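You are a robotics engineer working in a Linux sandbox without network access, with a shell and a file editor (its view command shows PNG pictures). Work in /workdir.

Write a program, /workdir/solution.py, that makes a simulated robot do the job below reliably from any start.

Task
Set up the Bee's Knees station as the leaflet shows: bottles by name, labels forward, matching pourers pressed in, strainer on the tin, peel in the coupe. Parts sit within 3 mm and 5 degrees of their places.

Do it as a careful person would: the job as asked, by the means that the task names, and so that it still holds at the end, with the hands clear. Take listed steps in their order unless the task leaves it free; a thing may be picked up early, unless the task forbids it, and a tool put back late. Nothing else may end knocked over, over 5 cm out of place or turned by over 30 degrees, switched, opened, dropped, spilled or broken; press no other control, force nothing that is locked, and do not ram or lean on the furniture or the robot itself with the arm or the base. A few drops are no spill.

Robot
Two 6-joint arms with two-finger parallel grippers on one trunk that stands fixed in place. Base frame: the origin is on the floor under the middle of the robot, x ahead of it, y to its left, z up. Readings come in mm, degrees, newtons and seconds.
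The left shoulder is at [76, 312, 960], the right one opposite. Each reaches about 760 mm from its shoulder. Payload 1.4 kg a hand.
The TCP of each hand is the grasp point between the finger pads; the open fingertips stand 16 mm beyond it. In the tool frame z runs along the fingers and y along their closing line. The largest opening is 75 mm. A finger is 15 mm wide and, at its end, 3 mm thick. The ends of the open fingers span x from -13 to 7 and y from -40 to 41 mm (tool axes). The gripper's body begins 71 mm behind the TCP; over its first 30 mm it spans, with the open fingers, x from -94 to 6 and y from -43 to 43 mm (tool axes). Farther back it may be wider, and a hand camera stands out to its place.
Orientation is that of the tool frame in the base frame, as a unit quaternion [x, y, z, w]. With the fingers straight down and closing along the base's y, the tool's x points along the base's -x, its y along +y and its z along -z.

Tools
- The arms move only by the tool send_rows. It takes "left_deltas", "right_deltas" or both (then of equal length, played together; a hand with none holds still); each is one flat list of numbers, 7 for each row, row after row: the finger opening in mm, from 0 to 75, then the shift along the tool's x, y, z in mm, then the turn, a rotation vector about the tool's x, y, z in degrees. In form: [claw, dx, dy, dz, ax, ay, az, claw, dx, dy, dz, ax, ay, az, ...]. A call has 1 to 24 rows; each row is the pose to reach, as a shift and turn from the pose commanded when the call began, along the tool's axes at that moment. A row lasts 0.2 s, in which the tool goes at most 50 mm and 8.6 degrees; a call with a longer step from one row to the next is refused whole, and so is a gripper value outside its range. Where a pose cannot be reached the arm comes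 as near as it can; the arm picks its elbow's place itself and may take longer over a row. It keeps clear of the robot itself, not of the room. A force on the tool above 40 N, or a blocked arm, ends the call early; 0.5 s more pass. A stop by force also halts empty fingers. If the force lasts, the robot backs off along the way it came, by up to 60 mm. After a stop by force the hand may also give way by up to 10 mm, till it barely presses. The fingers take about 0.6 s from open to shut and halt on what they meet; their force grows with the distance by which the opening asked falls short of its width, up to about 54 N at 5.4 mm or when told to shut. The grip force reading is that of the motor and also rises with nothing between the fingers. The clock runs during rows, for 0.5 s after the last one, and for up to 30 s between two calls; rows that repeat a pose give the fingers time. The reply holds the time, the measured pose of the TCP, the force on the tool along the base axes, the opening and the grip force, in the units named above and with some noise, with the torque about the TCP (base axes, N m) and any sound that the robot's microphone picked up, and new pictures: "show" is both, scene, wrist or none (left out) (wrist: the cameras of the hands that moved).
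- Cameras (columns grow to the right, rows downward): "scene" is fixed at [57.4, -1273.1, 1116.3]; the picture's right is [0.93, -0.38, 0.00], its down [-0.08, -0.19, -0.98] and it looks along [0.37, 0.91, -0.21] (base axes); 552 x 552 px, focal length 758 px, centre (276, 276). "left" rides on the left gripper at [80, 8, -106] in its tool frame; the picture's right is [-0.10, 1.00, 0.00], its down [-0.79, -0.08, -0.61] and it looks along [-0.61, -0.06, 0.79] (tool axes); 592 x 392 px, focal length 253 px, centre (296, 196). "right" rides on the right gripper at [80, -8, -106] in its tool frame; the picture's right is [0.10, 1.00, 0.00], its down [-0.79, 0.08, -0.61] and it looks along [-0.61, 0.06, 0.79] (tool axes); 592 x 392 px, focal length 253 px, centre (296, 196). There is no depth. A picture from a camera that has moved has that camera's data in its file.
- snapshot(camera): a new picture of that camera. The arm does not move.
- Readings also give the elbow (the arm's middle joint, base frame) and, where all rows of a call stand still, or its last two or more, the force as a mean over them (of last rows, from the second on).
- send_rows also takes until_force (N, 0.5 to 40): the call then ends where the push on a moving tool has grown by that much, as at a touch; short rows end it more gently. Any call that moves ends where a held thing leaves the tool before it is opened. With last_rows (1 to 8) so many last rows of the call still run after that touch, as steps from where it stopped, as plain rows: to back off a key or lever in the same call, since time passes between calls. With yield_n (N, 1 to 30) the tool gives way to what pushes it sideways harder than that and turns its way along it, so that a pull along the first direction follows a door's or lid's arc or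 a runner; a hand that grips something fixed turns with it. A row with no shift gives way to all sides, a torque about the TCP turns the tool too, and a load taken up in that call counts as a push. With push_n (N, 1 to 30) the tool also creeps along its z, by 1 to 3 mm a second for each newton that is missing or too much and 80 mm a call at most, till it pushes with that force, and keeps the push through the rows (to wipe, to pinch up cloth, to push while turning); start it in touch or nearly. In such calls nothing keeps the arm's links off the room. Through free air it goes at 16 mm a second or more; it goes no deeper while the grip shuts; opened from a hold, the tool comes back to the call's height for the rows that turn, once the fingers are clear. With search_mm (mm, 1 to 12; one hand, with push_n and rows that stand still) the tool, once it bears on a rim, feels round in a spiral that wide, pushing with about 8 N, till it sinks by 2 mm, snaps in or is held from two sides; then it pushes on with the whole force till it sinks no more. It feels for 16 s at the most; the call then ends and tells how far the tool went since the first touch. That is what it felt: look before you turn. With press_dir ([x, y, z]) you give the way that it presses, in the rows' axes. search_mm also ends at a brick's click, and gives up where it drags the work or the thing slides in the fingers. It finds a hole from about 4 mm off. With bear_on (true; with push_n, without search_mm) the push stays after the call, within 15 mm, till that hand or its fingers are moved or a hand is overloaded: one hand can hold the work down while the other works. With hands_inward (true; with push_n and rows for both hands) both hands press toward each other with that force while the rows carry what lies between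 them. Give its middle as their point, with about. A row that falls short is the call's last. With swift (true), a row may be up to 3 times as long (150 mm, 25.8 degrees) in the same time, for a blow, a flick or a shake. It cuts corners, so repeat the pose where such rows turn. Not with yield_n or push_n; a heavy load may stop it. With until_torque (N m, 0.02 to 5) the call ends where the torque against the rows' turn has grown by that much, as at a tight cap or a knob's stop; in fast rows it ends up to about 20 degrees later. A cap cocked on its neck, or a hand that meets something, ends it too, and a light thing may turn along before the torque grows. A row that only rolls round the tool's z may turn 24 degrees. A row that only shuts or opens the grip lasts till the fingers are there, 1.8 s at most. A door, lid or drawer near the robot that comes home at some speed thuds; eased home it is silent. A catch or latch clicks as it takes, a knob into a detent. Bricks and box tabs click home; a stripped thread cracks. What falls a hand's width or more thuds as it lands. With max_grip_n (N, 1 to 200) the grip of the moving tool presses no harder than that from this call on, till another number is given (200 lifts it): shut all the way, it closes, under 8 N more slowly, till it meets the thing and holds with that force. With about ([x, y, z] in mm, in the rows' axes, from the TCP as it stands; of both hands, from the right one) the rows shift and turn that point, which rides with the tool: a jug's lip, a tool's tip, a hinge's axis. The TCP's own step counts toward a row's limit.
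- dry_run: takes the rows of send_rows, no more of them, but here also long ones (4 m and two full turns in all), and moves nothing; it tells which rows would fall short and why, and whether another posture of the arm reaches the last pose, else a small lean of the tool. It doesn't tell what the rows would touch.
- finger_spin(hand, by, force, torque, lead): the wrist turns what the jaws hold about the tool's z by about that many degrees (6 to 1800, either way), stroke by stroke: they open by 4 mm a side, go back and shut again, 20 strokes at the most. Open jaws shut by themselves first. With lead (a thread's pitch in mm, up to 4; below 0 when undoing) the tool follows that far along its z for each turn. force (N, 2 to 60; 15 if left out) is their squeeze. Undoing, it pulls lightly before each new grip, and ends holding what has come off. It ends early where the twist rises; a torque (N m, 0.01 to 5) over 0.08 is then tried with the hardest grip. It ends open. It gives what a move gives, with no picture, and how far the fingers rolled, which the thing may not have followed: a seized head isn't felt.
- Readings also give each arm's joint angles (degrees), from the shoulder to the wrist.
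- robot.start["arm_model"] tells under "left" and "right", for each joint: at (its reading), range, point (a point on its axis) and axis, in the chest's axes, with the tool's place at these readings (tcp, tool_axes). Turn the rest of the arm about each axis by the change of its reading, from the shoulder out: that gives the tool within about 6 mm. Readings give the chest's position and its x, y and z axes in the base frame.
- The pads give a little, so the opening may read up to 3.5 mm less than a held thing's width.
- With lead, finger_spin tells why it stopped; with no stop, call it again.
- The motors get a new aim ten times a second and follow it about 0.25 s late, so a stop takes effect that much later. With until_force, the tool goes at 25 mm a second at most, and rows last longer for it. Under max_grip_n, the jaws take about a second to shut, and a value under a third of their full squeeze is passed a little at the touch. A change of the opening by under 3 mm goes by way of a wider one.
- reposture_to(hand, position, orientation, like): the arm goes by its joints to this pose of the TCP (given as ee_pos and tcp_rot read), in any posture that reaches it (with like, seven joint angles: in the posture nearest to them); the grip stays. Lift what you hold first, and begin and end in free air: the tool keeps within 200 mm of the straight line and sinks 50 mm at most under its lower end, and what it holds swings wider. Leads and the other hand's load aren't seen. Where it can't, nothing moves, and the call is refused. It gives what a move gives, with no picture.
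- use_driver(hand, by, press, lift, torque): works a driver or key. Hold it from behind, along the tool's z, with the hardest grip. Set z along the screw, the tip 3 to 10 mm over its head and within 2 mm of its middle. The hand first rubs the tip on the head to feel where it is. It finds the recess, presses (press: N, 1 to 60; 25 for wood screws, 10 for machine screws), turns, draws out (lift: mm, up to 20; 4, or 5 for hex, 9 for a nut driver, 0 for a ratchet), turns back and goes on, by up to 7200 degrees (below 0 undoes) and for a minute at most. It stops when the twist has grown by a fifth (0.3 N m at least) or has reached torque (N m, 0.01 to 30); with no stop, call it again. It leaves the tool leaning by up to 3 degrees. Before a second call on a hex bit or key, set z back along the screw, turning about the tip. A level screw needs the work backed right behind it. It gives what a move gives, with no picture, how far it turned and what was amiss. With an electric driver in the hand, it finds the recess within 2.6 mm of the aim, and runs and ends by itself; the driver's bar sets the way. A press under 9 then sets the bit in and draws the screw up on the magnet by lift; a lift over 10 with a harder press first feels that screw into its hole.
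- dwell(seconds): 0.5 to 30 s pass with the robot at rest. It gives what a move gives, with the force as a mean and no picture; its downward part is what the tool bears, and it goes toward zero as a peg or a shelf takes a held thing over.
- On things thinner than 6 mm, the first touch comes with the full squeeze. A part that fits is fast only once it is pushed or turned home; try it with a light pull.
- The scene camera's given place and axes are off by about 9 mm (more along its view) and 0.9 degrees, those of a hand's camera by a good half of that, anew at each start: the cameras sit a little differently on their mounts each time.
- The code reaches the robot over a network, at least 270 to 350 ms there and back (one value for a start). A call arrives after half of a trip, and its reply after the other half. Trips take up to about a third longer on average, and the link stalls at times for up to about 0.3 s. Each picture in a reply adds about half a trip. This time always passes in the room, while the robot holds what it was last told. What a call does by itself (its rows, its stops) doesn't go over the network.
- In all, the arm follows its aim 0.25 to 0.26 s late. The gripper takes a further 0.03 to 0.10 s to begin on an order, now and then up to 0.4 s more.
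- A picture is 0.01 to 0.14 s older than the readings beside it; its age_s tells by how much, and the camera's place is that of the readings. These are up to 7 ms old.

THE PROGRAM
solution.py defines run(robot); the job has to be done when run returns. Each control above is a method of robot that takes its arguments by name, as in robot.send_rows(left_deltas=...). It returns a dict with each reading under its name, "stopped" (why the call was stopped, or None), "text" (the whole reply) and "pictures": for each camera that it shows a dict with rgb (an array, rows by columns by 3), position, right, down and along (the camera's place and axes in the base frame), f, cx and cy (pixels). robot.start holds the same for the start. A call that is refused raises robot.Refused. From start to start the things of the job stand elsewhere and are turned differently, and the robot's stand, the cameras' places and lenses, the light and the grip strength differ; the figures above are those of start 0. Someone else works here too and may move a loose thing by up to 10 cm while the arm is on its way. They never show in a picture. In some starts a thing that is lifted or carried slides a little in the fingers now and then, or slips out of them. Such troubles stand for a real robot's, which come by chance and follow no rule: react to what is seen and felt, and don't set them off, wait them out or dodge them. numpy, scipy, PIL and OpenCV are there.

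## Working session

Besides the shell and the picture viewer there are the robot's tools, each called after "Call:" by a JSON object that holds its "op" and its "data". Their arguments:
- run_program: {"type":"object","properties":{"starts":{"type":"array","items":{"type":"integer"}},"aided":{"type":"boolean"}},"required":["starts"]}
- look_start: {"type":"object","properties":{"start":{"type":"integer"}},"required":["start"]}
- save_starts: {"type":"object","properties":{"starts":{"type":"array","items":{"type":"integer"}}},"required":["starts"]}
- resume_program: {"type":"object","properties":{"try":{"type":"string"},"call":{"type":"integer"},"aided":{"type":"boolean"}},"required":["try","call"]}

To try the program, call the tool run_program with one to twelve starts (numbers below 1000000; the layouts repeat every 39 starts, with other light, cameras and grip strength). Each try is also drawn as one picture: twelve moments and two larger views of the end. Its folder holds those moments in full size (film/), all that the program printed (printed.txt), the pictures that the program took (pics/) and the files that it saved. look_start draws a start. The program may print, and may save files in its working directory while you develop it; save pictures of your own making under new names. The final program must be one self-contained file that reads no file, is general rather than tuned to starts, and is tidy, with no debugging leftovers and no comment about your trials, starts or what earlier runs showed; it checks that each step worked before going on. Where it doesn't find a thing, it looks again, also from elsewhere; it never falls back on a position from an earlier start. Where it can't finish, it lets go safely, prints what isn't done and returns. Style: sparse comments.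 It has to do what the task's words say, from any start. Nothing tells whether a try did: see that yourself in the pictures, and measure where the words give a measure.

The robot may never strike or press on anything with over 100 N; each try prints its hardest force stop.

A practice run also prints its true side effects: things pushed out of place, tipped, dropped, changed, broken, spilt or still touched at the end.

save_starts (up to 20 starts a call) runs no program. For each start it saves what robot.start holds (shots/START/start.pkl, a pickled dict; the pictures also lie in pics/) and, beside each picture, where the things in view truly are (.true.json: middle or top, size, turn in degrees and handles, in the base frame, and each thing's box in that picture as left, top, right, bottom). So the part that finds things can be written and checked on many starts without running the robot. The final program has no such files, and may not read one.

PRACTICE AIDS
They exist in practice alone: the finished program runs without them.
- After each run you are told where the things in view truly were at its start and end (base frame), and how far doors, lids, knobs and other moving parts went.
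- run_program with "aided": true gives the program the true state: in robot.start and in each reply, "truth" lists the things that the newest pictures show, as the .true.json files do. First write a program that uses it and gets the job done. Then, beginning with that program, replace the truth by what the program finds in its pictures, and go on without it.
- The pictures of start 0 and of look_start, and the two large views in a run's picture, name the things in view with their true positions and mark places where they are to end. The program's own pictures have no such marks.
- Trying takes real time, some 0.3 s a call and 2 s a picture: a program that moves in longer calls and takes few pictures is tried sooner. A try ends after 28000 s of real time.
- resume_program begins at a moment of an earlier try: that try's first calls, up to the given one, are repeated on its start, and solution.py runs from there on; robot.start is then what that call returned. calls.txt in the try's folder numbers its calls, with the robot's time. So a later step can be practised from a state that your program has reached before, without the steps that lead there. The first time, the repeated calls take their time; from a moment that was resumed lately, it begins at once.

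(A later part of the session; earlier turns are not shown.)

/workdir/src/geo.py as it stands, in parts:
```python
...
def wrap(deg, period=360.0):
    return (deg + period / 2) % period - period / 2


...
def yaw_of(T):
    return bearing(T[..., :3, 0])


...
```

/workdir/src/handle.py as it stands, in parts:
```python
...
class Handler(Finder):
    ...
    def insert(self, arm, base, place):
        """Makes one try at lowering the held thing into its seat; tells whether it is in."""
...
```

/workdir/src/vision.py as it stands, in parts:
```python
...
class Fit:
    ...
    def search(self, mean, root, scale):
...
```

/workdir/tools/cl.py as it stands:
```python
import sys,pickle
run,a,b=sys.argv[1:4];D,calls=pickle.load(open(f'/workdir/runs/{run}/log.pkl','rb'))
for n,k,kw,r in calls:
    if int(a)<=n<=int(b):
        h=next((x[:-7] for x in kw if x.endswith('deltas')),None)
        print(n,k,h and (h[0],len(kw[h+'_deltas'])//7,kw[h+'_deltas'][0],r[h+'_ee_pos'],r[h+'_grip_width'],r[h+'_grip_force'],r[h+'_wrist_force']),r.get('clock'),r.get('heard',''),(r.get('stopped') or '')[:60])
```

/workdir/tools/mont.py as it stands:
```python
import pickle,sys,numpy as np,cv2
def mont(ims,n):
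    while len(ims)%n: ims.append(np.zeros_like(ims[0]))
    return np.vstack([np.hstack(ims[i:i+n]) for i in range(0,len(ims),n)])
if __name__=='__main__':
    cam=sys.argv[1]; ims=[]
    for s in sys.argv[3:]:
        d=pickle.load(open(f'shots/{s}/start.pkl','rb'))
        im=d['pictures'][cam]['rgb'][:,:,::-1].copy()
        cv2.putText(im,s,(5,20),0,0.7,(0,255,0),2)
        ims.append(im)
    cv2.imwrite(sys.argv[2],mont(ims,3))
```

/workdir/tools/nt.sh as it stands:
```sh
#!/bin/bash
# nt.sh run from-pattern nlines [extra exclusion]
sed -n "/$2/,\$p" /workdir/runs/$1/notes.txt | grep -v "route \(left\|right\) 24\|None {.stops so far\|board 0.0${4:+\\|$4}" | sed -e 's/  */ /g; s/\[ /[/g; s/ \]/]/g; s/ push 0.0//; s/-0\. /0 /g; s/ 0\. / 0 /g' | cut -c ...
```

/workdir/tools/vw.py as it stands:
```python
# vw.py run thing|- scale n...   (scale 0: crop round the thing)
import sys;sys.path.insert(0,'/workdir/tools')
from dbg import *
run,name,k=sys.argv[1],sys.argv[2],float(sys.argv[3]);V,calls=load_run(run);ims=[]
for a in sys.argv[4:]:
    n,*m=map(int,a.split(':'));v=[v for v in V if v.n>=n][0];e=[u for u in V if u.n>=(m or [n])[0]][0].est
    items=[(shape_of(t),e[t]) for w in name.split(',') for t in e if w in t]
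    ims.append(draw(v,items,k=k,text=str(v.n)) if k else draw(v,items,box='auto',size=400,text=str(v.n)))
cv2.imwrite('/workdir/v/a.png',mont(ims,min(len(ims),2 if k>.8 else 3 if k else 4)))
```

```bash
cd /workdir && cat > tools/yawst.py <<'E'
# yaw error of the pourers' estimates: before the pick, once held, after observe, final estimate | true final
import sys,glob;sys.path.insert(0,'/workdir/tools')
from dbg import *
R=[]
for run in sorted(glob.glob(f'/workdir/runs/{sys.argv[1]}*')):
    D,calls=pickle.load(open(run+'/log.pkl','rb'));D.sort(key=lambda d:d['n'])
    for name in ('green pourer','yellow pourer','orange pourer'):
        def err(d,e=None):
            t=d['truth'][name];e=e or d
            return wrap(yaw_of(e['est'][name])-yaw_of(e['est']['board'])-t['yaw']+d['truth']['station board']['yaw'])
        H=[i for i,d in enumerate(D) if name in d['held']]
        if not H or H[-1]+4>=len(D): continue
        b=H[-1];a=b
        while a-1 in H: a-=1
        t=D[b+3]['truth']
        R.append([err(D[a-2]),err(D[a]),err(D[a+1]),err(D[b+1]),err(D[b+3],D[b+4]),wrap(t[name]['yaw']-t['station board']['yaw'])])
        print(run.split('start')[-1],name[:2],np.round(R[-1],1),[D[i]['truth'][name]['tilt'] for i in (a-2,a,b,b+1)])
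print('rms',np.sqrt(np.mean(np.square(R),0)),'mean',np.mean(R,0))
E
python tools/yawst.py 029
```

```text
10 gr [ 0.2  0.2 -0.3  1.7  0.8 -2. ] [0, 0, 1, 0]
10 ye [2.4 2.3 1.9 0.8 2.8 1. ] [0, 0, 1, 0]
14 gr [ 0.4  0.3  0.   2.8  2.2 -3. ] [0, 0, 0, 0]
14 ye [ 0.  -2.2 -1.8 -2.8  0.4  3. ] [0, 3, 2, 0]
14 or [-1.2 -0.7  0.1  0.1  0.5  0. ] [0, 0, 1, 0]
15 gr [-0.   0.   0.9 -1.8  1.2  2. ] [0, 1, 1, 0]
15 ye [ 0.8  0.1 -0.  -2.9  0.7  3. ] [0, 0, 0, 0]
19 gr [ 1.1  1.3  1.5  1.9  1.1 -2. ] [0, 1, 1, 0]
19 ye [-0.2 -0.2 -0.1  0.9  0.6 -1. ] [0, 0, 1, 0]
21 gr [ 0.3  0.1 -0.6 -3.   0.5  3. ] [0, 1, 1, 0]
21 ye [ 0.9 -0.   0.2 -0.   0.5  0. ] [0, 0, 0, 0]
21 or [-0.3 -0.1  0.6  0.1  0.8  0. ] [0, 0, 1, 0]
22 gr [ 0.8  0.2 -0.3  2.6  1.  -4. ] [0, 0, 0, 0]
22 ye [-0.3 -0.2  0.2  2.3  0.3 -2. ] [0, 1, 1, 0]
26 gr [ 1.6  1.2  1.   0.9  0.1 -1. ] [0, 1, 0, 0]
26 ye [-0.3 -0.3 -0.1 -1.2 -1.2  2. ] [0, 0, 1, 0]
30 gr [-0.4 -0.5 -0.3 -0.1  0.7  0. ] [0, 1, 0, 0]
30 ye [-0.6 -0.5 -0.8 -1.5  0.1  2. ] [0, 1, 0, 0]
31 gr [-0.2 -1.2  0.   0.9 -0.3 -1. ] [0, 0, 0, 0]
31 ye [-0.3 -0.2  0.6 -0.3  0.1  0. ] [0, 1, 0, 0]
5 gr [ 0.4  0.   0.2 -1.6  0.8  2. ] [0, 1, 1, 0]
5 ye [-0.5 -0.4 -0.2 -3.6 -0.6  4. ] [0, 1, 1, 0]
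5 or [-0.4  0.5  0.2 -1.1  1.   0. ] [0, 2, 1, 0]
rms [0.8  0.84 0.75 1.85 1.   2.09] mean [ 0.18 -0.01  0.13 -0.22  0.6   0.26]
```

```bash
cd /workdir && python tools/ev.py 029_start14 700; python tools/ev.py 029_start10 900; bash tools/nt.sh 029_start14 'MOVE orange' 18 'look\|pin '; cat > /tmp/b.py <<'E'
import re,glob,numpy as np
L={}
for f in glob.glob('/workdir/runs/029*/notes.txt'):
    k=None
    for l in open(f):
        if 'MOVE' in l: k='empty';nm=l.split('MOVE')[1]
        if 'gripped' in l: k='bottle' if 'bottle' in nm else 'light'
        m=re.search(r'lag \[(.*?)\]',l)
        if m: L.setdefault(k,[]).append([abs(float(x)) for x in m[1].split()])
for k,v in L.items(): print(k,len(v),*np.percentile(v,[50,95,98,99.5,100],axis=0).round(1))
E
python /tmp/b.py
```

```text
14: |giB@133 L45 F L45 |leB@265 L45 L45 |hoB@412 L45 |grP@497 R40 |yeP@578 R30 <610 stopped in row 1 (right hand): the force on the tool passed > <barred right arm stopped: it is off its way > |orP@672 R50 R40 |ti@830 R45 |st@908 R15 <DOUBT peel 0.89> R15 |ji@1035 L15 <barred left arm has no free way > |co@1115 L30 |pe@1207 R20 F R20 F R30 F R20 F R30 F F R20 F R30 F F R20 F R30 F F FINAL pe:- grP:1.5/-3/0 yeP:1.1/3/0
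10: |giB@106 L45 |leB@189 L45 R45 <barred left arm has no free way > |hoB@348 L45 |grP@434 R40 |yeP@515 R30 <548 stopped in row 1 (right hand): the force on the tool passed > <TROUBLE fingers missed yellow pourer> F R30 <barred right arm stopped: it is off its way > |orP@633 <TROUBLE no grasp takes orange pourer to its place> R30 R80 F FINAL st:- pe:- ti:- ji:- co:-
MOVE orange pourer right [-6.5 -2.4 35.6] 130.0 to [485.7 -256. 745.6] 30.14
 refit orange pourer 99.2 0.5 0.49 [0. 2.8 0.6 0.1 -0.1 -0.1] far 1.0
 step [545.8 -311.5 814.4] miss [-1.2 1.2 -2.8 -0.1 0.3 -0.2] lag [0.1 0 0.3 -0.4 -0.2 -0.2] [-2.2, -0.2, 1.3]
 step [550.1 -305.2 798.1] miss [-1.1 -0.4 -1.5 0.1 0.5 -0.] lag [0.1 0.2 0.2 -0.1 -0.2 -0.2] [5.6, -2.4, -1.1]
 refit orange pourer 100.0 0.52 0.43 [0.2 0.1 0.3 0 -0.2 -0.3] far 1.01
 step [554. -299.5 783.9] miss [0.5 0.9 -1. 0.1 0.2 -0.2] lag [0.1 0.3 0.1 -0.2 -0.2 -0.4] [-0.1, -0.3, -0.2]
 step [556. -296.7 776.7] miss [1.4 -0.6 1.1 0.1 -0.2 0.3] lag [0.1 0.3 -0.2 0 -0.1 -0.2] [-0.5, 0.1, 1.1]
 step [556. -296.7 776.7] miss [1.1 -0.6 0.8 0.1 -0.1 0.2] lag [0. 0.4 -0.4 0.3 0.1 -0.] [-0.5, -0.2, 0.6]
 step [556. -296.7 776.7] miss [-0.2 -0.3 -0.2 0.1 0 0.2] lag [0 0.5 -0.5 0.4 0.2 0.1] [-2.2, 0.6, 0.8]
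 gripped 28.3 29
 step [556. -296.7 782.7] miss [0.4 -0.8 5.2 0 -0.6 0.1] lag [-0.1 0 -0.3 0.4 0.3 0.2] [-1.2, 0.4, -0.9]
 step [556. -296.7 792.7] miss [1.1 -0.8 3.4 -0.2 -0.5 0.] lag [-0.1 -0.3 -0.2 0.4 0.3 0.3] [5.7, -1.7, -2.3]
 step [556. -296.7 810.7] miss [0.4 -0.5 1.3 -0.1 0.1 0.] lag [-0.2 -0.3 -0.4 0.7 0.2 0.4] [3.5, -0.6, -1.6]
 refit orange pourer 65.2 0.51 0.36 [-0.2 0.9 -0.1 0.1 0.1 0.3] far 0.94
 step [481.9 -261.4 807.9] miss [-0.3 1.7 -0.8 -0.1 0.1 0.1] lag [0.2 0.1 0 0 -0.1 -0.] [-4.2, 0.7, 1.6]
 refit holder 82.0 0.62 0.46 [0.9 -0.4 0.9 0.1 -0.1 -0.] far 0.99
 refit orange pourer 238.6 0.45 0.39 [0.2 -3. 0.1 -0.9 -0.8 -0.6] far 1.01
 step [483.2 -259.5 806.7] miss [0.4 1.1 1.1 0.5 0.1 0.4] lag [0.1 0.1 -0.3 0.3 0.3 0.1] [1.3, -1.8, -0.5]
empty 460 [0.1 0.3 0.2 0.2 0.1 0.1] [0.5 1.  0.6 0.7 0.4 0.4] [0.7 1.5 0.7 1.6 0.6 0.5] [0.9 2.2 0.9 3.  0.7 0.8] [1.  2.7 1.  3.  0.9 0.9]
bottle 938 [0.1 0.4 0.2 0.2 0.1 0.1] [0.2 0.7 0.6 0.8 0.4 0.3] [0.3 0.8 0.7 1.  0.5 0.4] [0.4 0.9 0.8 1.3 0.6 0.5] [0.4 0.9 1.  1.5 0.6 0.6]
light 1152 [0.1 0.2 0.2 0.3 0.1 0.1] [0.3 0.6 0.7 0.9 0.4 0.4] [0.5 0.7 0.9 1.4 0.5 0.5] [0.5 1.1 1.1 1.8 0.7 0.5] [1.  2.5 1.5 1.9 1.1 0.6]
```

```bash
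cd /workdir && bash tools/nt.sh 029_start14 'MOVE yellow' 18 'look\|pin '; bash tools/nt.sh 029_start10 'MOVE yellow' 15 'look\|pin '; python tools/cl.py 029_start14 608 612 | cut -c1-260; python tools/vw.py 029_start14 yellow 1 595 600 614
```

```text
MOVE yellow pourer right [2.9 -3.4 37.4] 150.0 to [454.8 -67.2 901.1] -89.62
 refit yellow pourer 93.0 0.62 0.61 [1.3 -1.5 0.4 0 -0.3 -0.] far 1.0
 step [288.3 -259.1 818.6] miss [-0.2 -2.4 -1.6 -0.1 0.1 -0.1] lag [-0.3 0.1 0.2 -0.4 0 0.3] [-0.3, 0.9, 0.7]
 step [291.4 -262.6 801.3] miss [-0.4 0 -0.3 0.1 0.1 -0.1] lag [-0.3 0.1 0.2 -0.4 0.1 0.3] [-1.3, 0.7, 0.5]
 refit yellow pourer 93.2 0.59 0.55 [0. -0.3 -0.2 0 0 0.1] far 1.0
 step [294.2 -266. 785.6] miss [-0.1 -0.3 -0.7 0.1 0.2 -0.2] lag [-0.4 0.2 0.2 -0.4 0.2 0.3] [-2.1, -1.8, 2.2]
 step [295.6 -267.5 777.9] miss [0.3 -0.3 -3.1 0.2 0 -0.1] lag [-0.6 0.6 0.3 -0.9 0.3 0.3] [-4.1, 1.1, 10.2]
 step [295.6 -267.5 777.9] miss [0.1 -0.3 -3.1 0.1 -0.1 -0.1] lag [-0.6 1.1 0.5 -1.6 0.4 0.3] [-5.2, 1.1, 11.7]
 step [295.6 -267.5 777.9] miss [-0.1 -0.1 -3. 0.2 0 -0.1] lag [-0.7 1.5 0.6 -2.1 0.5 0.3] [-8.0, 0.1, 16.0]
 step [295.6 -267.5 777.9] miss [-0.3 -0.2 -2.7 0.2 0 -0.1] lag [-0.8 1.8 0.7 -2.6 0.6 0.3] [-8.4, 0.6, 20.8]
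 step [295.6 -267.5 777.9] miss [-0.5 0 -2.6 0.1 0.2 -0.4] lag [-0.8 2.2 0.7 -2.9 0.6 0.1] [-7.7, 2.1, 20.6]
 step [295.6 -267.5 777.9] miss [-0.7 0.6 -2.3 0.3 0 -0.1] lag [-0.9 2.5 0.9 -3. 0.8 0.] [-8.1, 0.8, 26.4]
 step [295.6 -267.5 777.9] miss [-0.7 0.2 -2.3 0.2 0 -0.3] lag [-0.9 2.7 1. -3. 0.9 -0.2] [-8.7, 0.6, 25.5]
 REPLY 610 stopped in row 1 (right hand): the force on the tool passed its limit at 40 N (the readings are from after the stop); the commanded pose is now the measured one {'stops so far': '1, the har
 gripped 28.6 29
 step [295.6 -267.5 783.9] miss [-3.3 -3.4 2. -1. 0.9 -0.4] lag [-0.9 2.5 0.8 -1.9 0.5 -0.3] [0.9, 0.0, -1.9]
 step [295.6 -267.5 793.9] miss [-1.8 -2.4 0.2 -0.6 0.4 -0.3] lag [-0.9 2.5 0.8 -1.5 0.2 -0.3] [-2.0, -2.4, 0.1]
 step [295.6 -267.5 811.9] miss [-0.8 -2. 0.2 -0.4 -0.1 -0.3] lag [-1. 2.4 0.9 -1.4 0 -0.4] [-2.8, -2.5, 0.1]
MOVE yellow pourer right [3.9 -2.2 37.4] 150.0 to [444.8 -44.6 901.2] -91.0
 refit yellow pourer 91.4 0.64 0.63 [1.8 -1. 0.7 0 -0.3 -0.1] far 1.0
 step [283.9 -237.2 818.6] miss [1.1 -1.2 -1.4 0.1 0.1 -0.1] lag [-0.3 0.2 0 -0.3 0.1 0.2] [-0.5, 1.4, 1.3]
 step [286.5 -241.2 801.3] miss [1.4 -0.7 -0.3 0.1 0.1 -0.1] lag [-0.5 0.3 -0.1 -0.4 0.2 0.4] [0.4, 0.3, 0.5]
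 refit yellow pourer 92.0 0.54 0.47 [-0.1 -0.3 -0.3 0 0 0.1] far 1.0
 step [288.7 -244.9 785.6] miss [-0.2 1.4 -1.1 -0.2 0.1 0.1] lag [-0.2 0.6 -0.2 -0.3 0.1 0.2] [0.2, 0.4, 1.4]
 step [289.9 -246.6 777.8] miss [-1. -1. -2.6 -0.3 0.4 0.1] lag [-0.3 1. -0.2 -0.5 0 0.3] [-0.5, 0.6, 2.5]
 step [289.9 -246.6 777.8] miss [-1.9 -1.1 -2.3 -0.2 0.5 0.] lag [-0.3 1.2 -0.1 -0.6 0 0.4] [-3.0, 0.4, 1.0]
 step [289.9 -246.6 777.8] miss [-2.2 -1.7 -1.6 -0.4 0.6 0.] lag [-0.3 1.5 0 -0.5 -0.1 0.4] [-0.1, 0.5, 4.4]
 step [289.9 -246.6 777.8] miss [-3.2 -2.1 -1.1 -0.4 0.4 -0.] lag [-0.3 1.4 0.2 -0.5 -0.2 0.4] [-3.9, -1.4, 6.5]
 step [289.9 -246.6 777.8] miss [-3.3 -1.9 -1. -0.3 0.3 -0.] lag [-0.3 1.4 0.5 -0.5 -0.2 0.4] [-2.9, 0.5, 6.4]
 step [289.9 -246.6 777.8] miss [-3.2 -2.3 -0.8 -0.4 0.7 0.2] lag [-0.4 1.3 0.7 -0.3 -0.2 0.6] [0.6, 1.9, 6.6]
 step [289.9 -246.6 777.8] miss [-3.4 -2.3 -0.4 -0.5 0.9 -0.2] lag [-0.5 1.4 0.6 0.2 -0.3 0.6] [-0.5, 1.4, 7.0]
 REPLY 548 stopped in row 1 (right hand): the force on the tool passed its limit at 40 N (the readings are from after the stop); the commanded pose is now the measured one {'stops so far': '1, the har
 gripped 37.8 29
608 send_rows ('r', 1, 52.0, [281.1, -274.8, 775.0], 51.0, 0.1, [-8.1, 0.8, 26.4]) 1090.6  
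609 send_rows ('r', 1, 52.0, [281.2, -274.9, 774.9], 50.9, 0.1, [-8.7, 0.6, 25.5]) 1091.6  
610 send_rows ('r', 3, 0.0, [286.6, -269.6, 773.5], 28.6, 60.1, [0.2, -0.7, 0.8]) 1092.8  stopped in row 1 (right hand): the force on the tool passed 
611 send_rows ('r', 1, 0.0, [283.8, -270.6, 776.3], 28.6, 59.9, [0.9, 0.0, -1.9]) 1093.8  
612 send_rows ('r', 2, 0.0, [282.4, -271.9, 788.2], 28.6, 60.5, [-2.0, -2.4, 0.1]) 1095.2  
```

View /workdir/v/a.png

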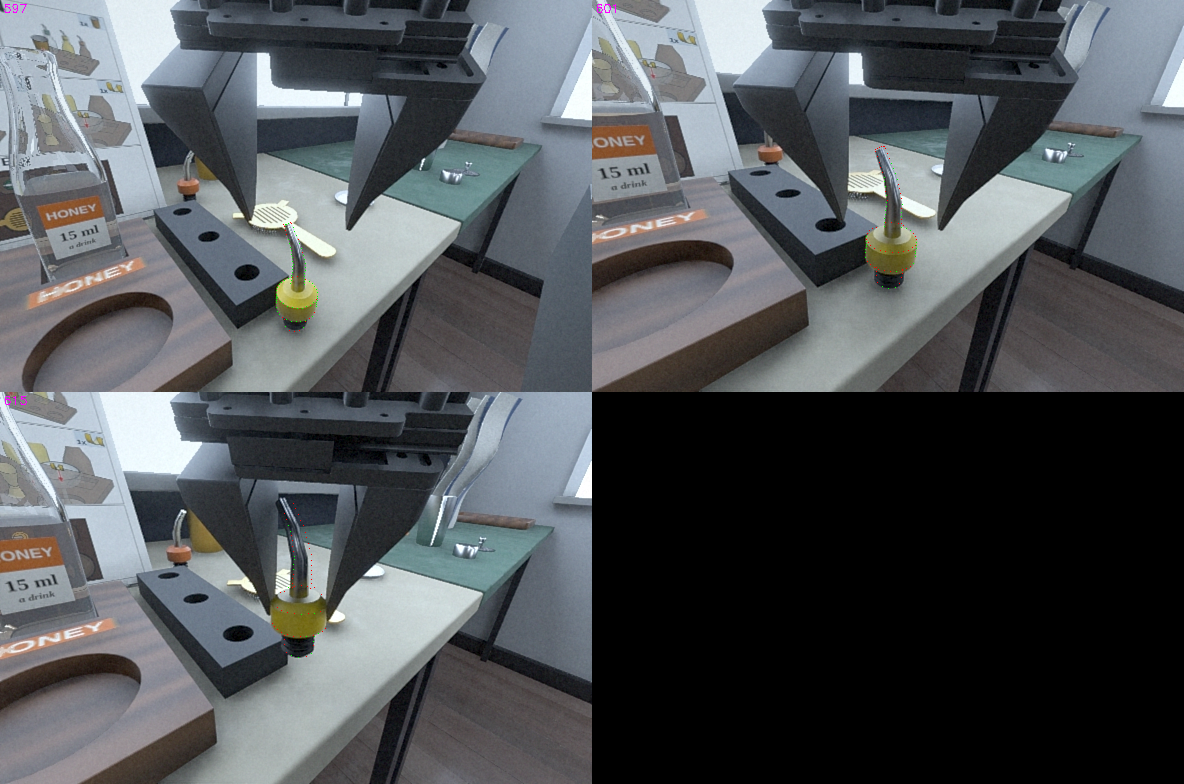

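```bash
cd /workdir && python tools/ev.py 029_start21 900; cat > /tmp/b.py <<'E'
import pickle,sys
D,calls=pickle.load(open('/workdir/runs/029_start21/log.pkl','rb'))
for n,k,kw,r in calls:
    if 1032<=n<=1048 and k!='snapshot':
        t=[t for t in r.get('truth') or [] if 'jigger' in t['name']]
        print(n,k,r.get('clock'),r['left_ee_pos'],r['left_grip_width'],r['left_grip_force'],r.get('heard'),(r.get('stopped') or '')[:90],t and (t[0]['centre'],t[0]['tilt']))
for s in (15,19,22,26,30,31,10):
    D,calls=pickle.load(open(f'/workdir/runs/029_start{s}/log.pkl','rb'))
    t=[d for d in D if d['n']<600][-1]['truth']['orange pourer'];print(s,t['centre'],t['tilt'],t['size'])
E
python /tmp/b.py; grep -h "FAR" -B1 runs/029*/notes.txt | grep -v "^--" | paste - - | grep -v peel | sed 's/  */ /g' | awk '{$4="";print}' | cut -c1-170 | head -30
```

```text
21: <barred right arm has no free way > |giB@111 L65 F L45 |leB@285 L45 L45 |hoB@438 L45 L55 |grP@571 R40 |yeP@649 R50 |orP@732 R40 |ti@815 R30 |st@893 R15 R30 |ji@1014 L15 <TROUBLE jigger slipped out of fingers> <1039 stopped in row 1 (left hand): the held thing left the tool;> <TROUBLE left arm stopped: stopped in row 1 (left hand): held> <REFIND jigger is not where it was> <TROUBLE jigger is not to be found> <REFIND jigger is not where it was> <TROUBLE jigger is not to be found> F <REFIND jigger is not where it was> <barred right arm has no free way > <TROUBLE jigger is not to be found> F <REFIND jigger is not where it was> <TROUBLE no grasp takes jigger to its place> F <TROUBLE no grasp takes jigger to its place> FINAL pe:- grP:1.1/3/0 ji:- co:-
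1033 send_rows 1817.7 [406.7, 171.2, 847.8] 69.9 0.1 None  ([408.0, 180.0, 786.0], 0)
1034 send_rows 1818.7 [406.3, 170.4, 839.4] 69.9 0.0 None  ([408.0, 180.0, 786.0], 0)
1035 send_rows 1820.3 [407.2, 171.5, 839.0] 45.1 50.7 None  ([407.0, 180.0, 786.0], 0)
1036 send_rows 1821.3 [405.2, 172.9, 841.4] 45.1 50.6 None  ([405.0, 181.0, 788.0], 1)
1037 send_rows 1822.5 [407.9, 171.6, 852.8] 45.1 50.6 None  ([408.0, 180.0, 800.0], 0)
1038 send_rows 1824.0 [408.6, 171.2, 873.2] 9.2 0.0 None  ([471.0, 146.0, 772.0], 74)
1039 send_rows 1825.0 [408.5, 171.3, 873.3] 0.0 36.6 None stopped in row 1 (left hand): the held thing left the tool; the commanded pose is now the  ([497.0, 196.0, 762.0], 88)
1040 send_rows 1826.0 [408.5, 171.3, 873.3] 0.0 36.9 None  ([504.0, 212.0, 762.0], 88)
1041 send_rows 1827.8 [408.5, 171.3, 873.3] 69.9 0.0 None  ([504.0, 212.0, 762.0], 88)
1042 send_rows 1830.0 [404.7, 165.9, 929.6] 69.9 0.0 None  ([504.0, 212.0, 762.0], 88)
1043 reposture_to 1831.2 [404.9, 165.5, 930.2] 69.9 0.0 None  ([504.0, 212.0, 762.0], 88)
1044 send_rows 1833.4 [346.1, 185.0, 954.0] 0.0 27.5 None  ([504.0, 212.0, 762.0], 88)
1045 send_rows 1835.4 [353.0, 222.6, 871.3] 0.0 28.2 None  ([504.0, 212.0, 762.0], 88)
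1046 dwell 1836.7 [353.0, 222.5, 871.5] 0.0 27.4 None  ([504.0, 212.0, 762.0], 88)
1048 send_rows 1841.2 [339.0, 267.1, 930.3] 0.0 27.6 None  ([504.0, 212.0, 762.0], 88)
15 [645.0, -324.0, 756.0] 90 [32.0, 30.0, 83.0]
19 [583.0, -232.0, 754.0] 90 [32.0, 30.0, 83.0]
22 [544.0, -268.0, 755.0] 90 [32.0, 30.0, 83.0]
26 [481.0, -373.0, 754.0] 90 [32.0, 30.0, 83.0]
30 [526.0, -252.0, 755.0] 90 [32.0, 30.0, 83.0]
31 [572.0, -191.0, 772.0] 49 [32.0, 30.0, 83.0]
10 [539.0, -246.0, 770.0] 55 [32.0, 30.0, 83.0]
refit yellow pourer  0.17 0.06 [-1.3 1.4 1.2 -1.6 1.2 6.5] far 2.84 FAR 0.55 0.47 [ 6.6 9.6 0. 1. -0.2 -5.6]
refit orange pourer  0.33 0.27 [ 0.9 -0.3 1.2 0.3 -0.1 -1.6] far 1.14 FAR 0.41 0.36 [ 1. 1.8 0.8 1.1 -0.6 -3.5]
refit gin bottle  0.42 0.34 [ 0.9 -1.6 -0.5 -0.1 -0.1 -0. ] far 1.29 FAR 0.48 0.47 [-1.7 -3.3 -0. -1.8 2.8 -0.2]
refit gin bottle  0.19 0.14 [ 0.2 1.2 -0.2 0. 0. 0.1] far 1.35 FAR 0.25 0.21 [ 0.4 2.2 3.6 0. -0.1 -0.6]
refit jigger 212.8  0.03 [ 3. 1.1 -2.4 1.1 -0.1 0. ] far 1.29 FAR 0.05 0.04 [ 4. 1.5 -5.2 -0.3 1.7 0. ]
refit jigger 208.8  0.04 [-2. 0.5 -1.3 -0.8 0.3 -0. ] far 1.47 FAR 0.07 0.06 [-1.1 -6.6 5.5 -3.6 -2.2 0. ]
refit jigger 7.0  0.35 [ 0.1 0.4 -0. 0. 0. 0. ] far 1.18 FAR 0.45 0.34 [0.1 0.6 0. 0. 0. 0. ]
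refit gin bottle  0.31 0.25 [-0.3 -0.7 0.4 -0.2 0.1 0.1] far 1.14 FAR 0.38 0.34 [-1.4 2.2 2.3 0.3 0.3 -0.6]
refit gin bottle  0.32 0.31 [ 0.5 -0.2 -0.2 -0. -0.2 0.1] far 1.24 FAR 0.41 0.35 [ 5.4 4.5 -3.1 1.3 -1.3 0.1]
refit lemon bottle  0.34 0.27 [ 0.5 -0.6 0.3 -0.1 0. -0.2] far 1.17 FAR 0.35 0.27 [-0.4 -3.2 1.6 -1.1 0.3 -0.6]
refit lemon bottle  0.47 0.46 [ 0.6 -0.8 -0.1 -0.1 0. 0.2] far 1.15 FAR 0.55 0.47 [-3.5 -3. 0.2 -1.3 2.3 0.6]
refit gin bottle  0.42 0.39 [ 0.2 0.7 -0.2 -0.1 -0. 0.8] far 1.27 FAR 0.52 0.49 [-9. 1.2 0.3 0.3 5. 0. ]
refit coupe 329.0  0.07 [ 3.1 -3.1 2.7 -1.7 -2.3 0. ] far 1.28 FAR 0.07 0.05 [ -1.8 -10.2 -0.1 3.5 -0.4 -0. ]
refit lemon bottle  0.39 0.34 [ 0.6 0.6 0.2 0. -0. -0.2] far 1.27 FAR 0.39 0.38 [ 0.2 -4.4 0.7 -4.7 0.5 -0. ]
```

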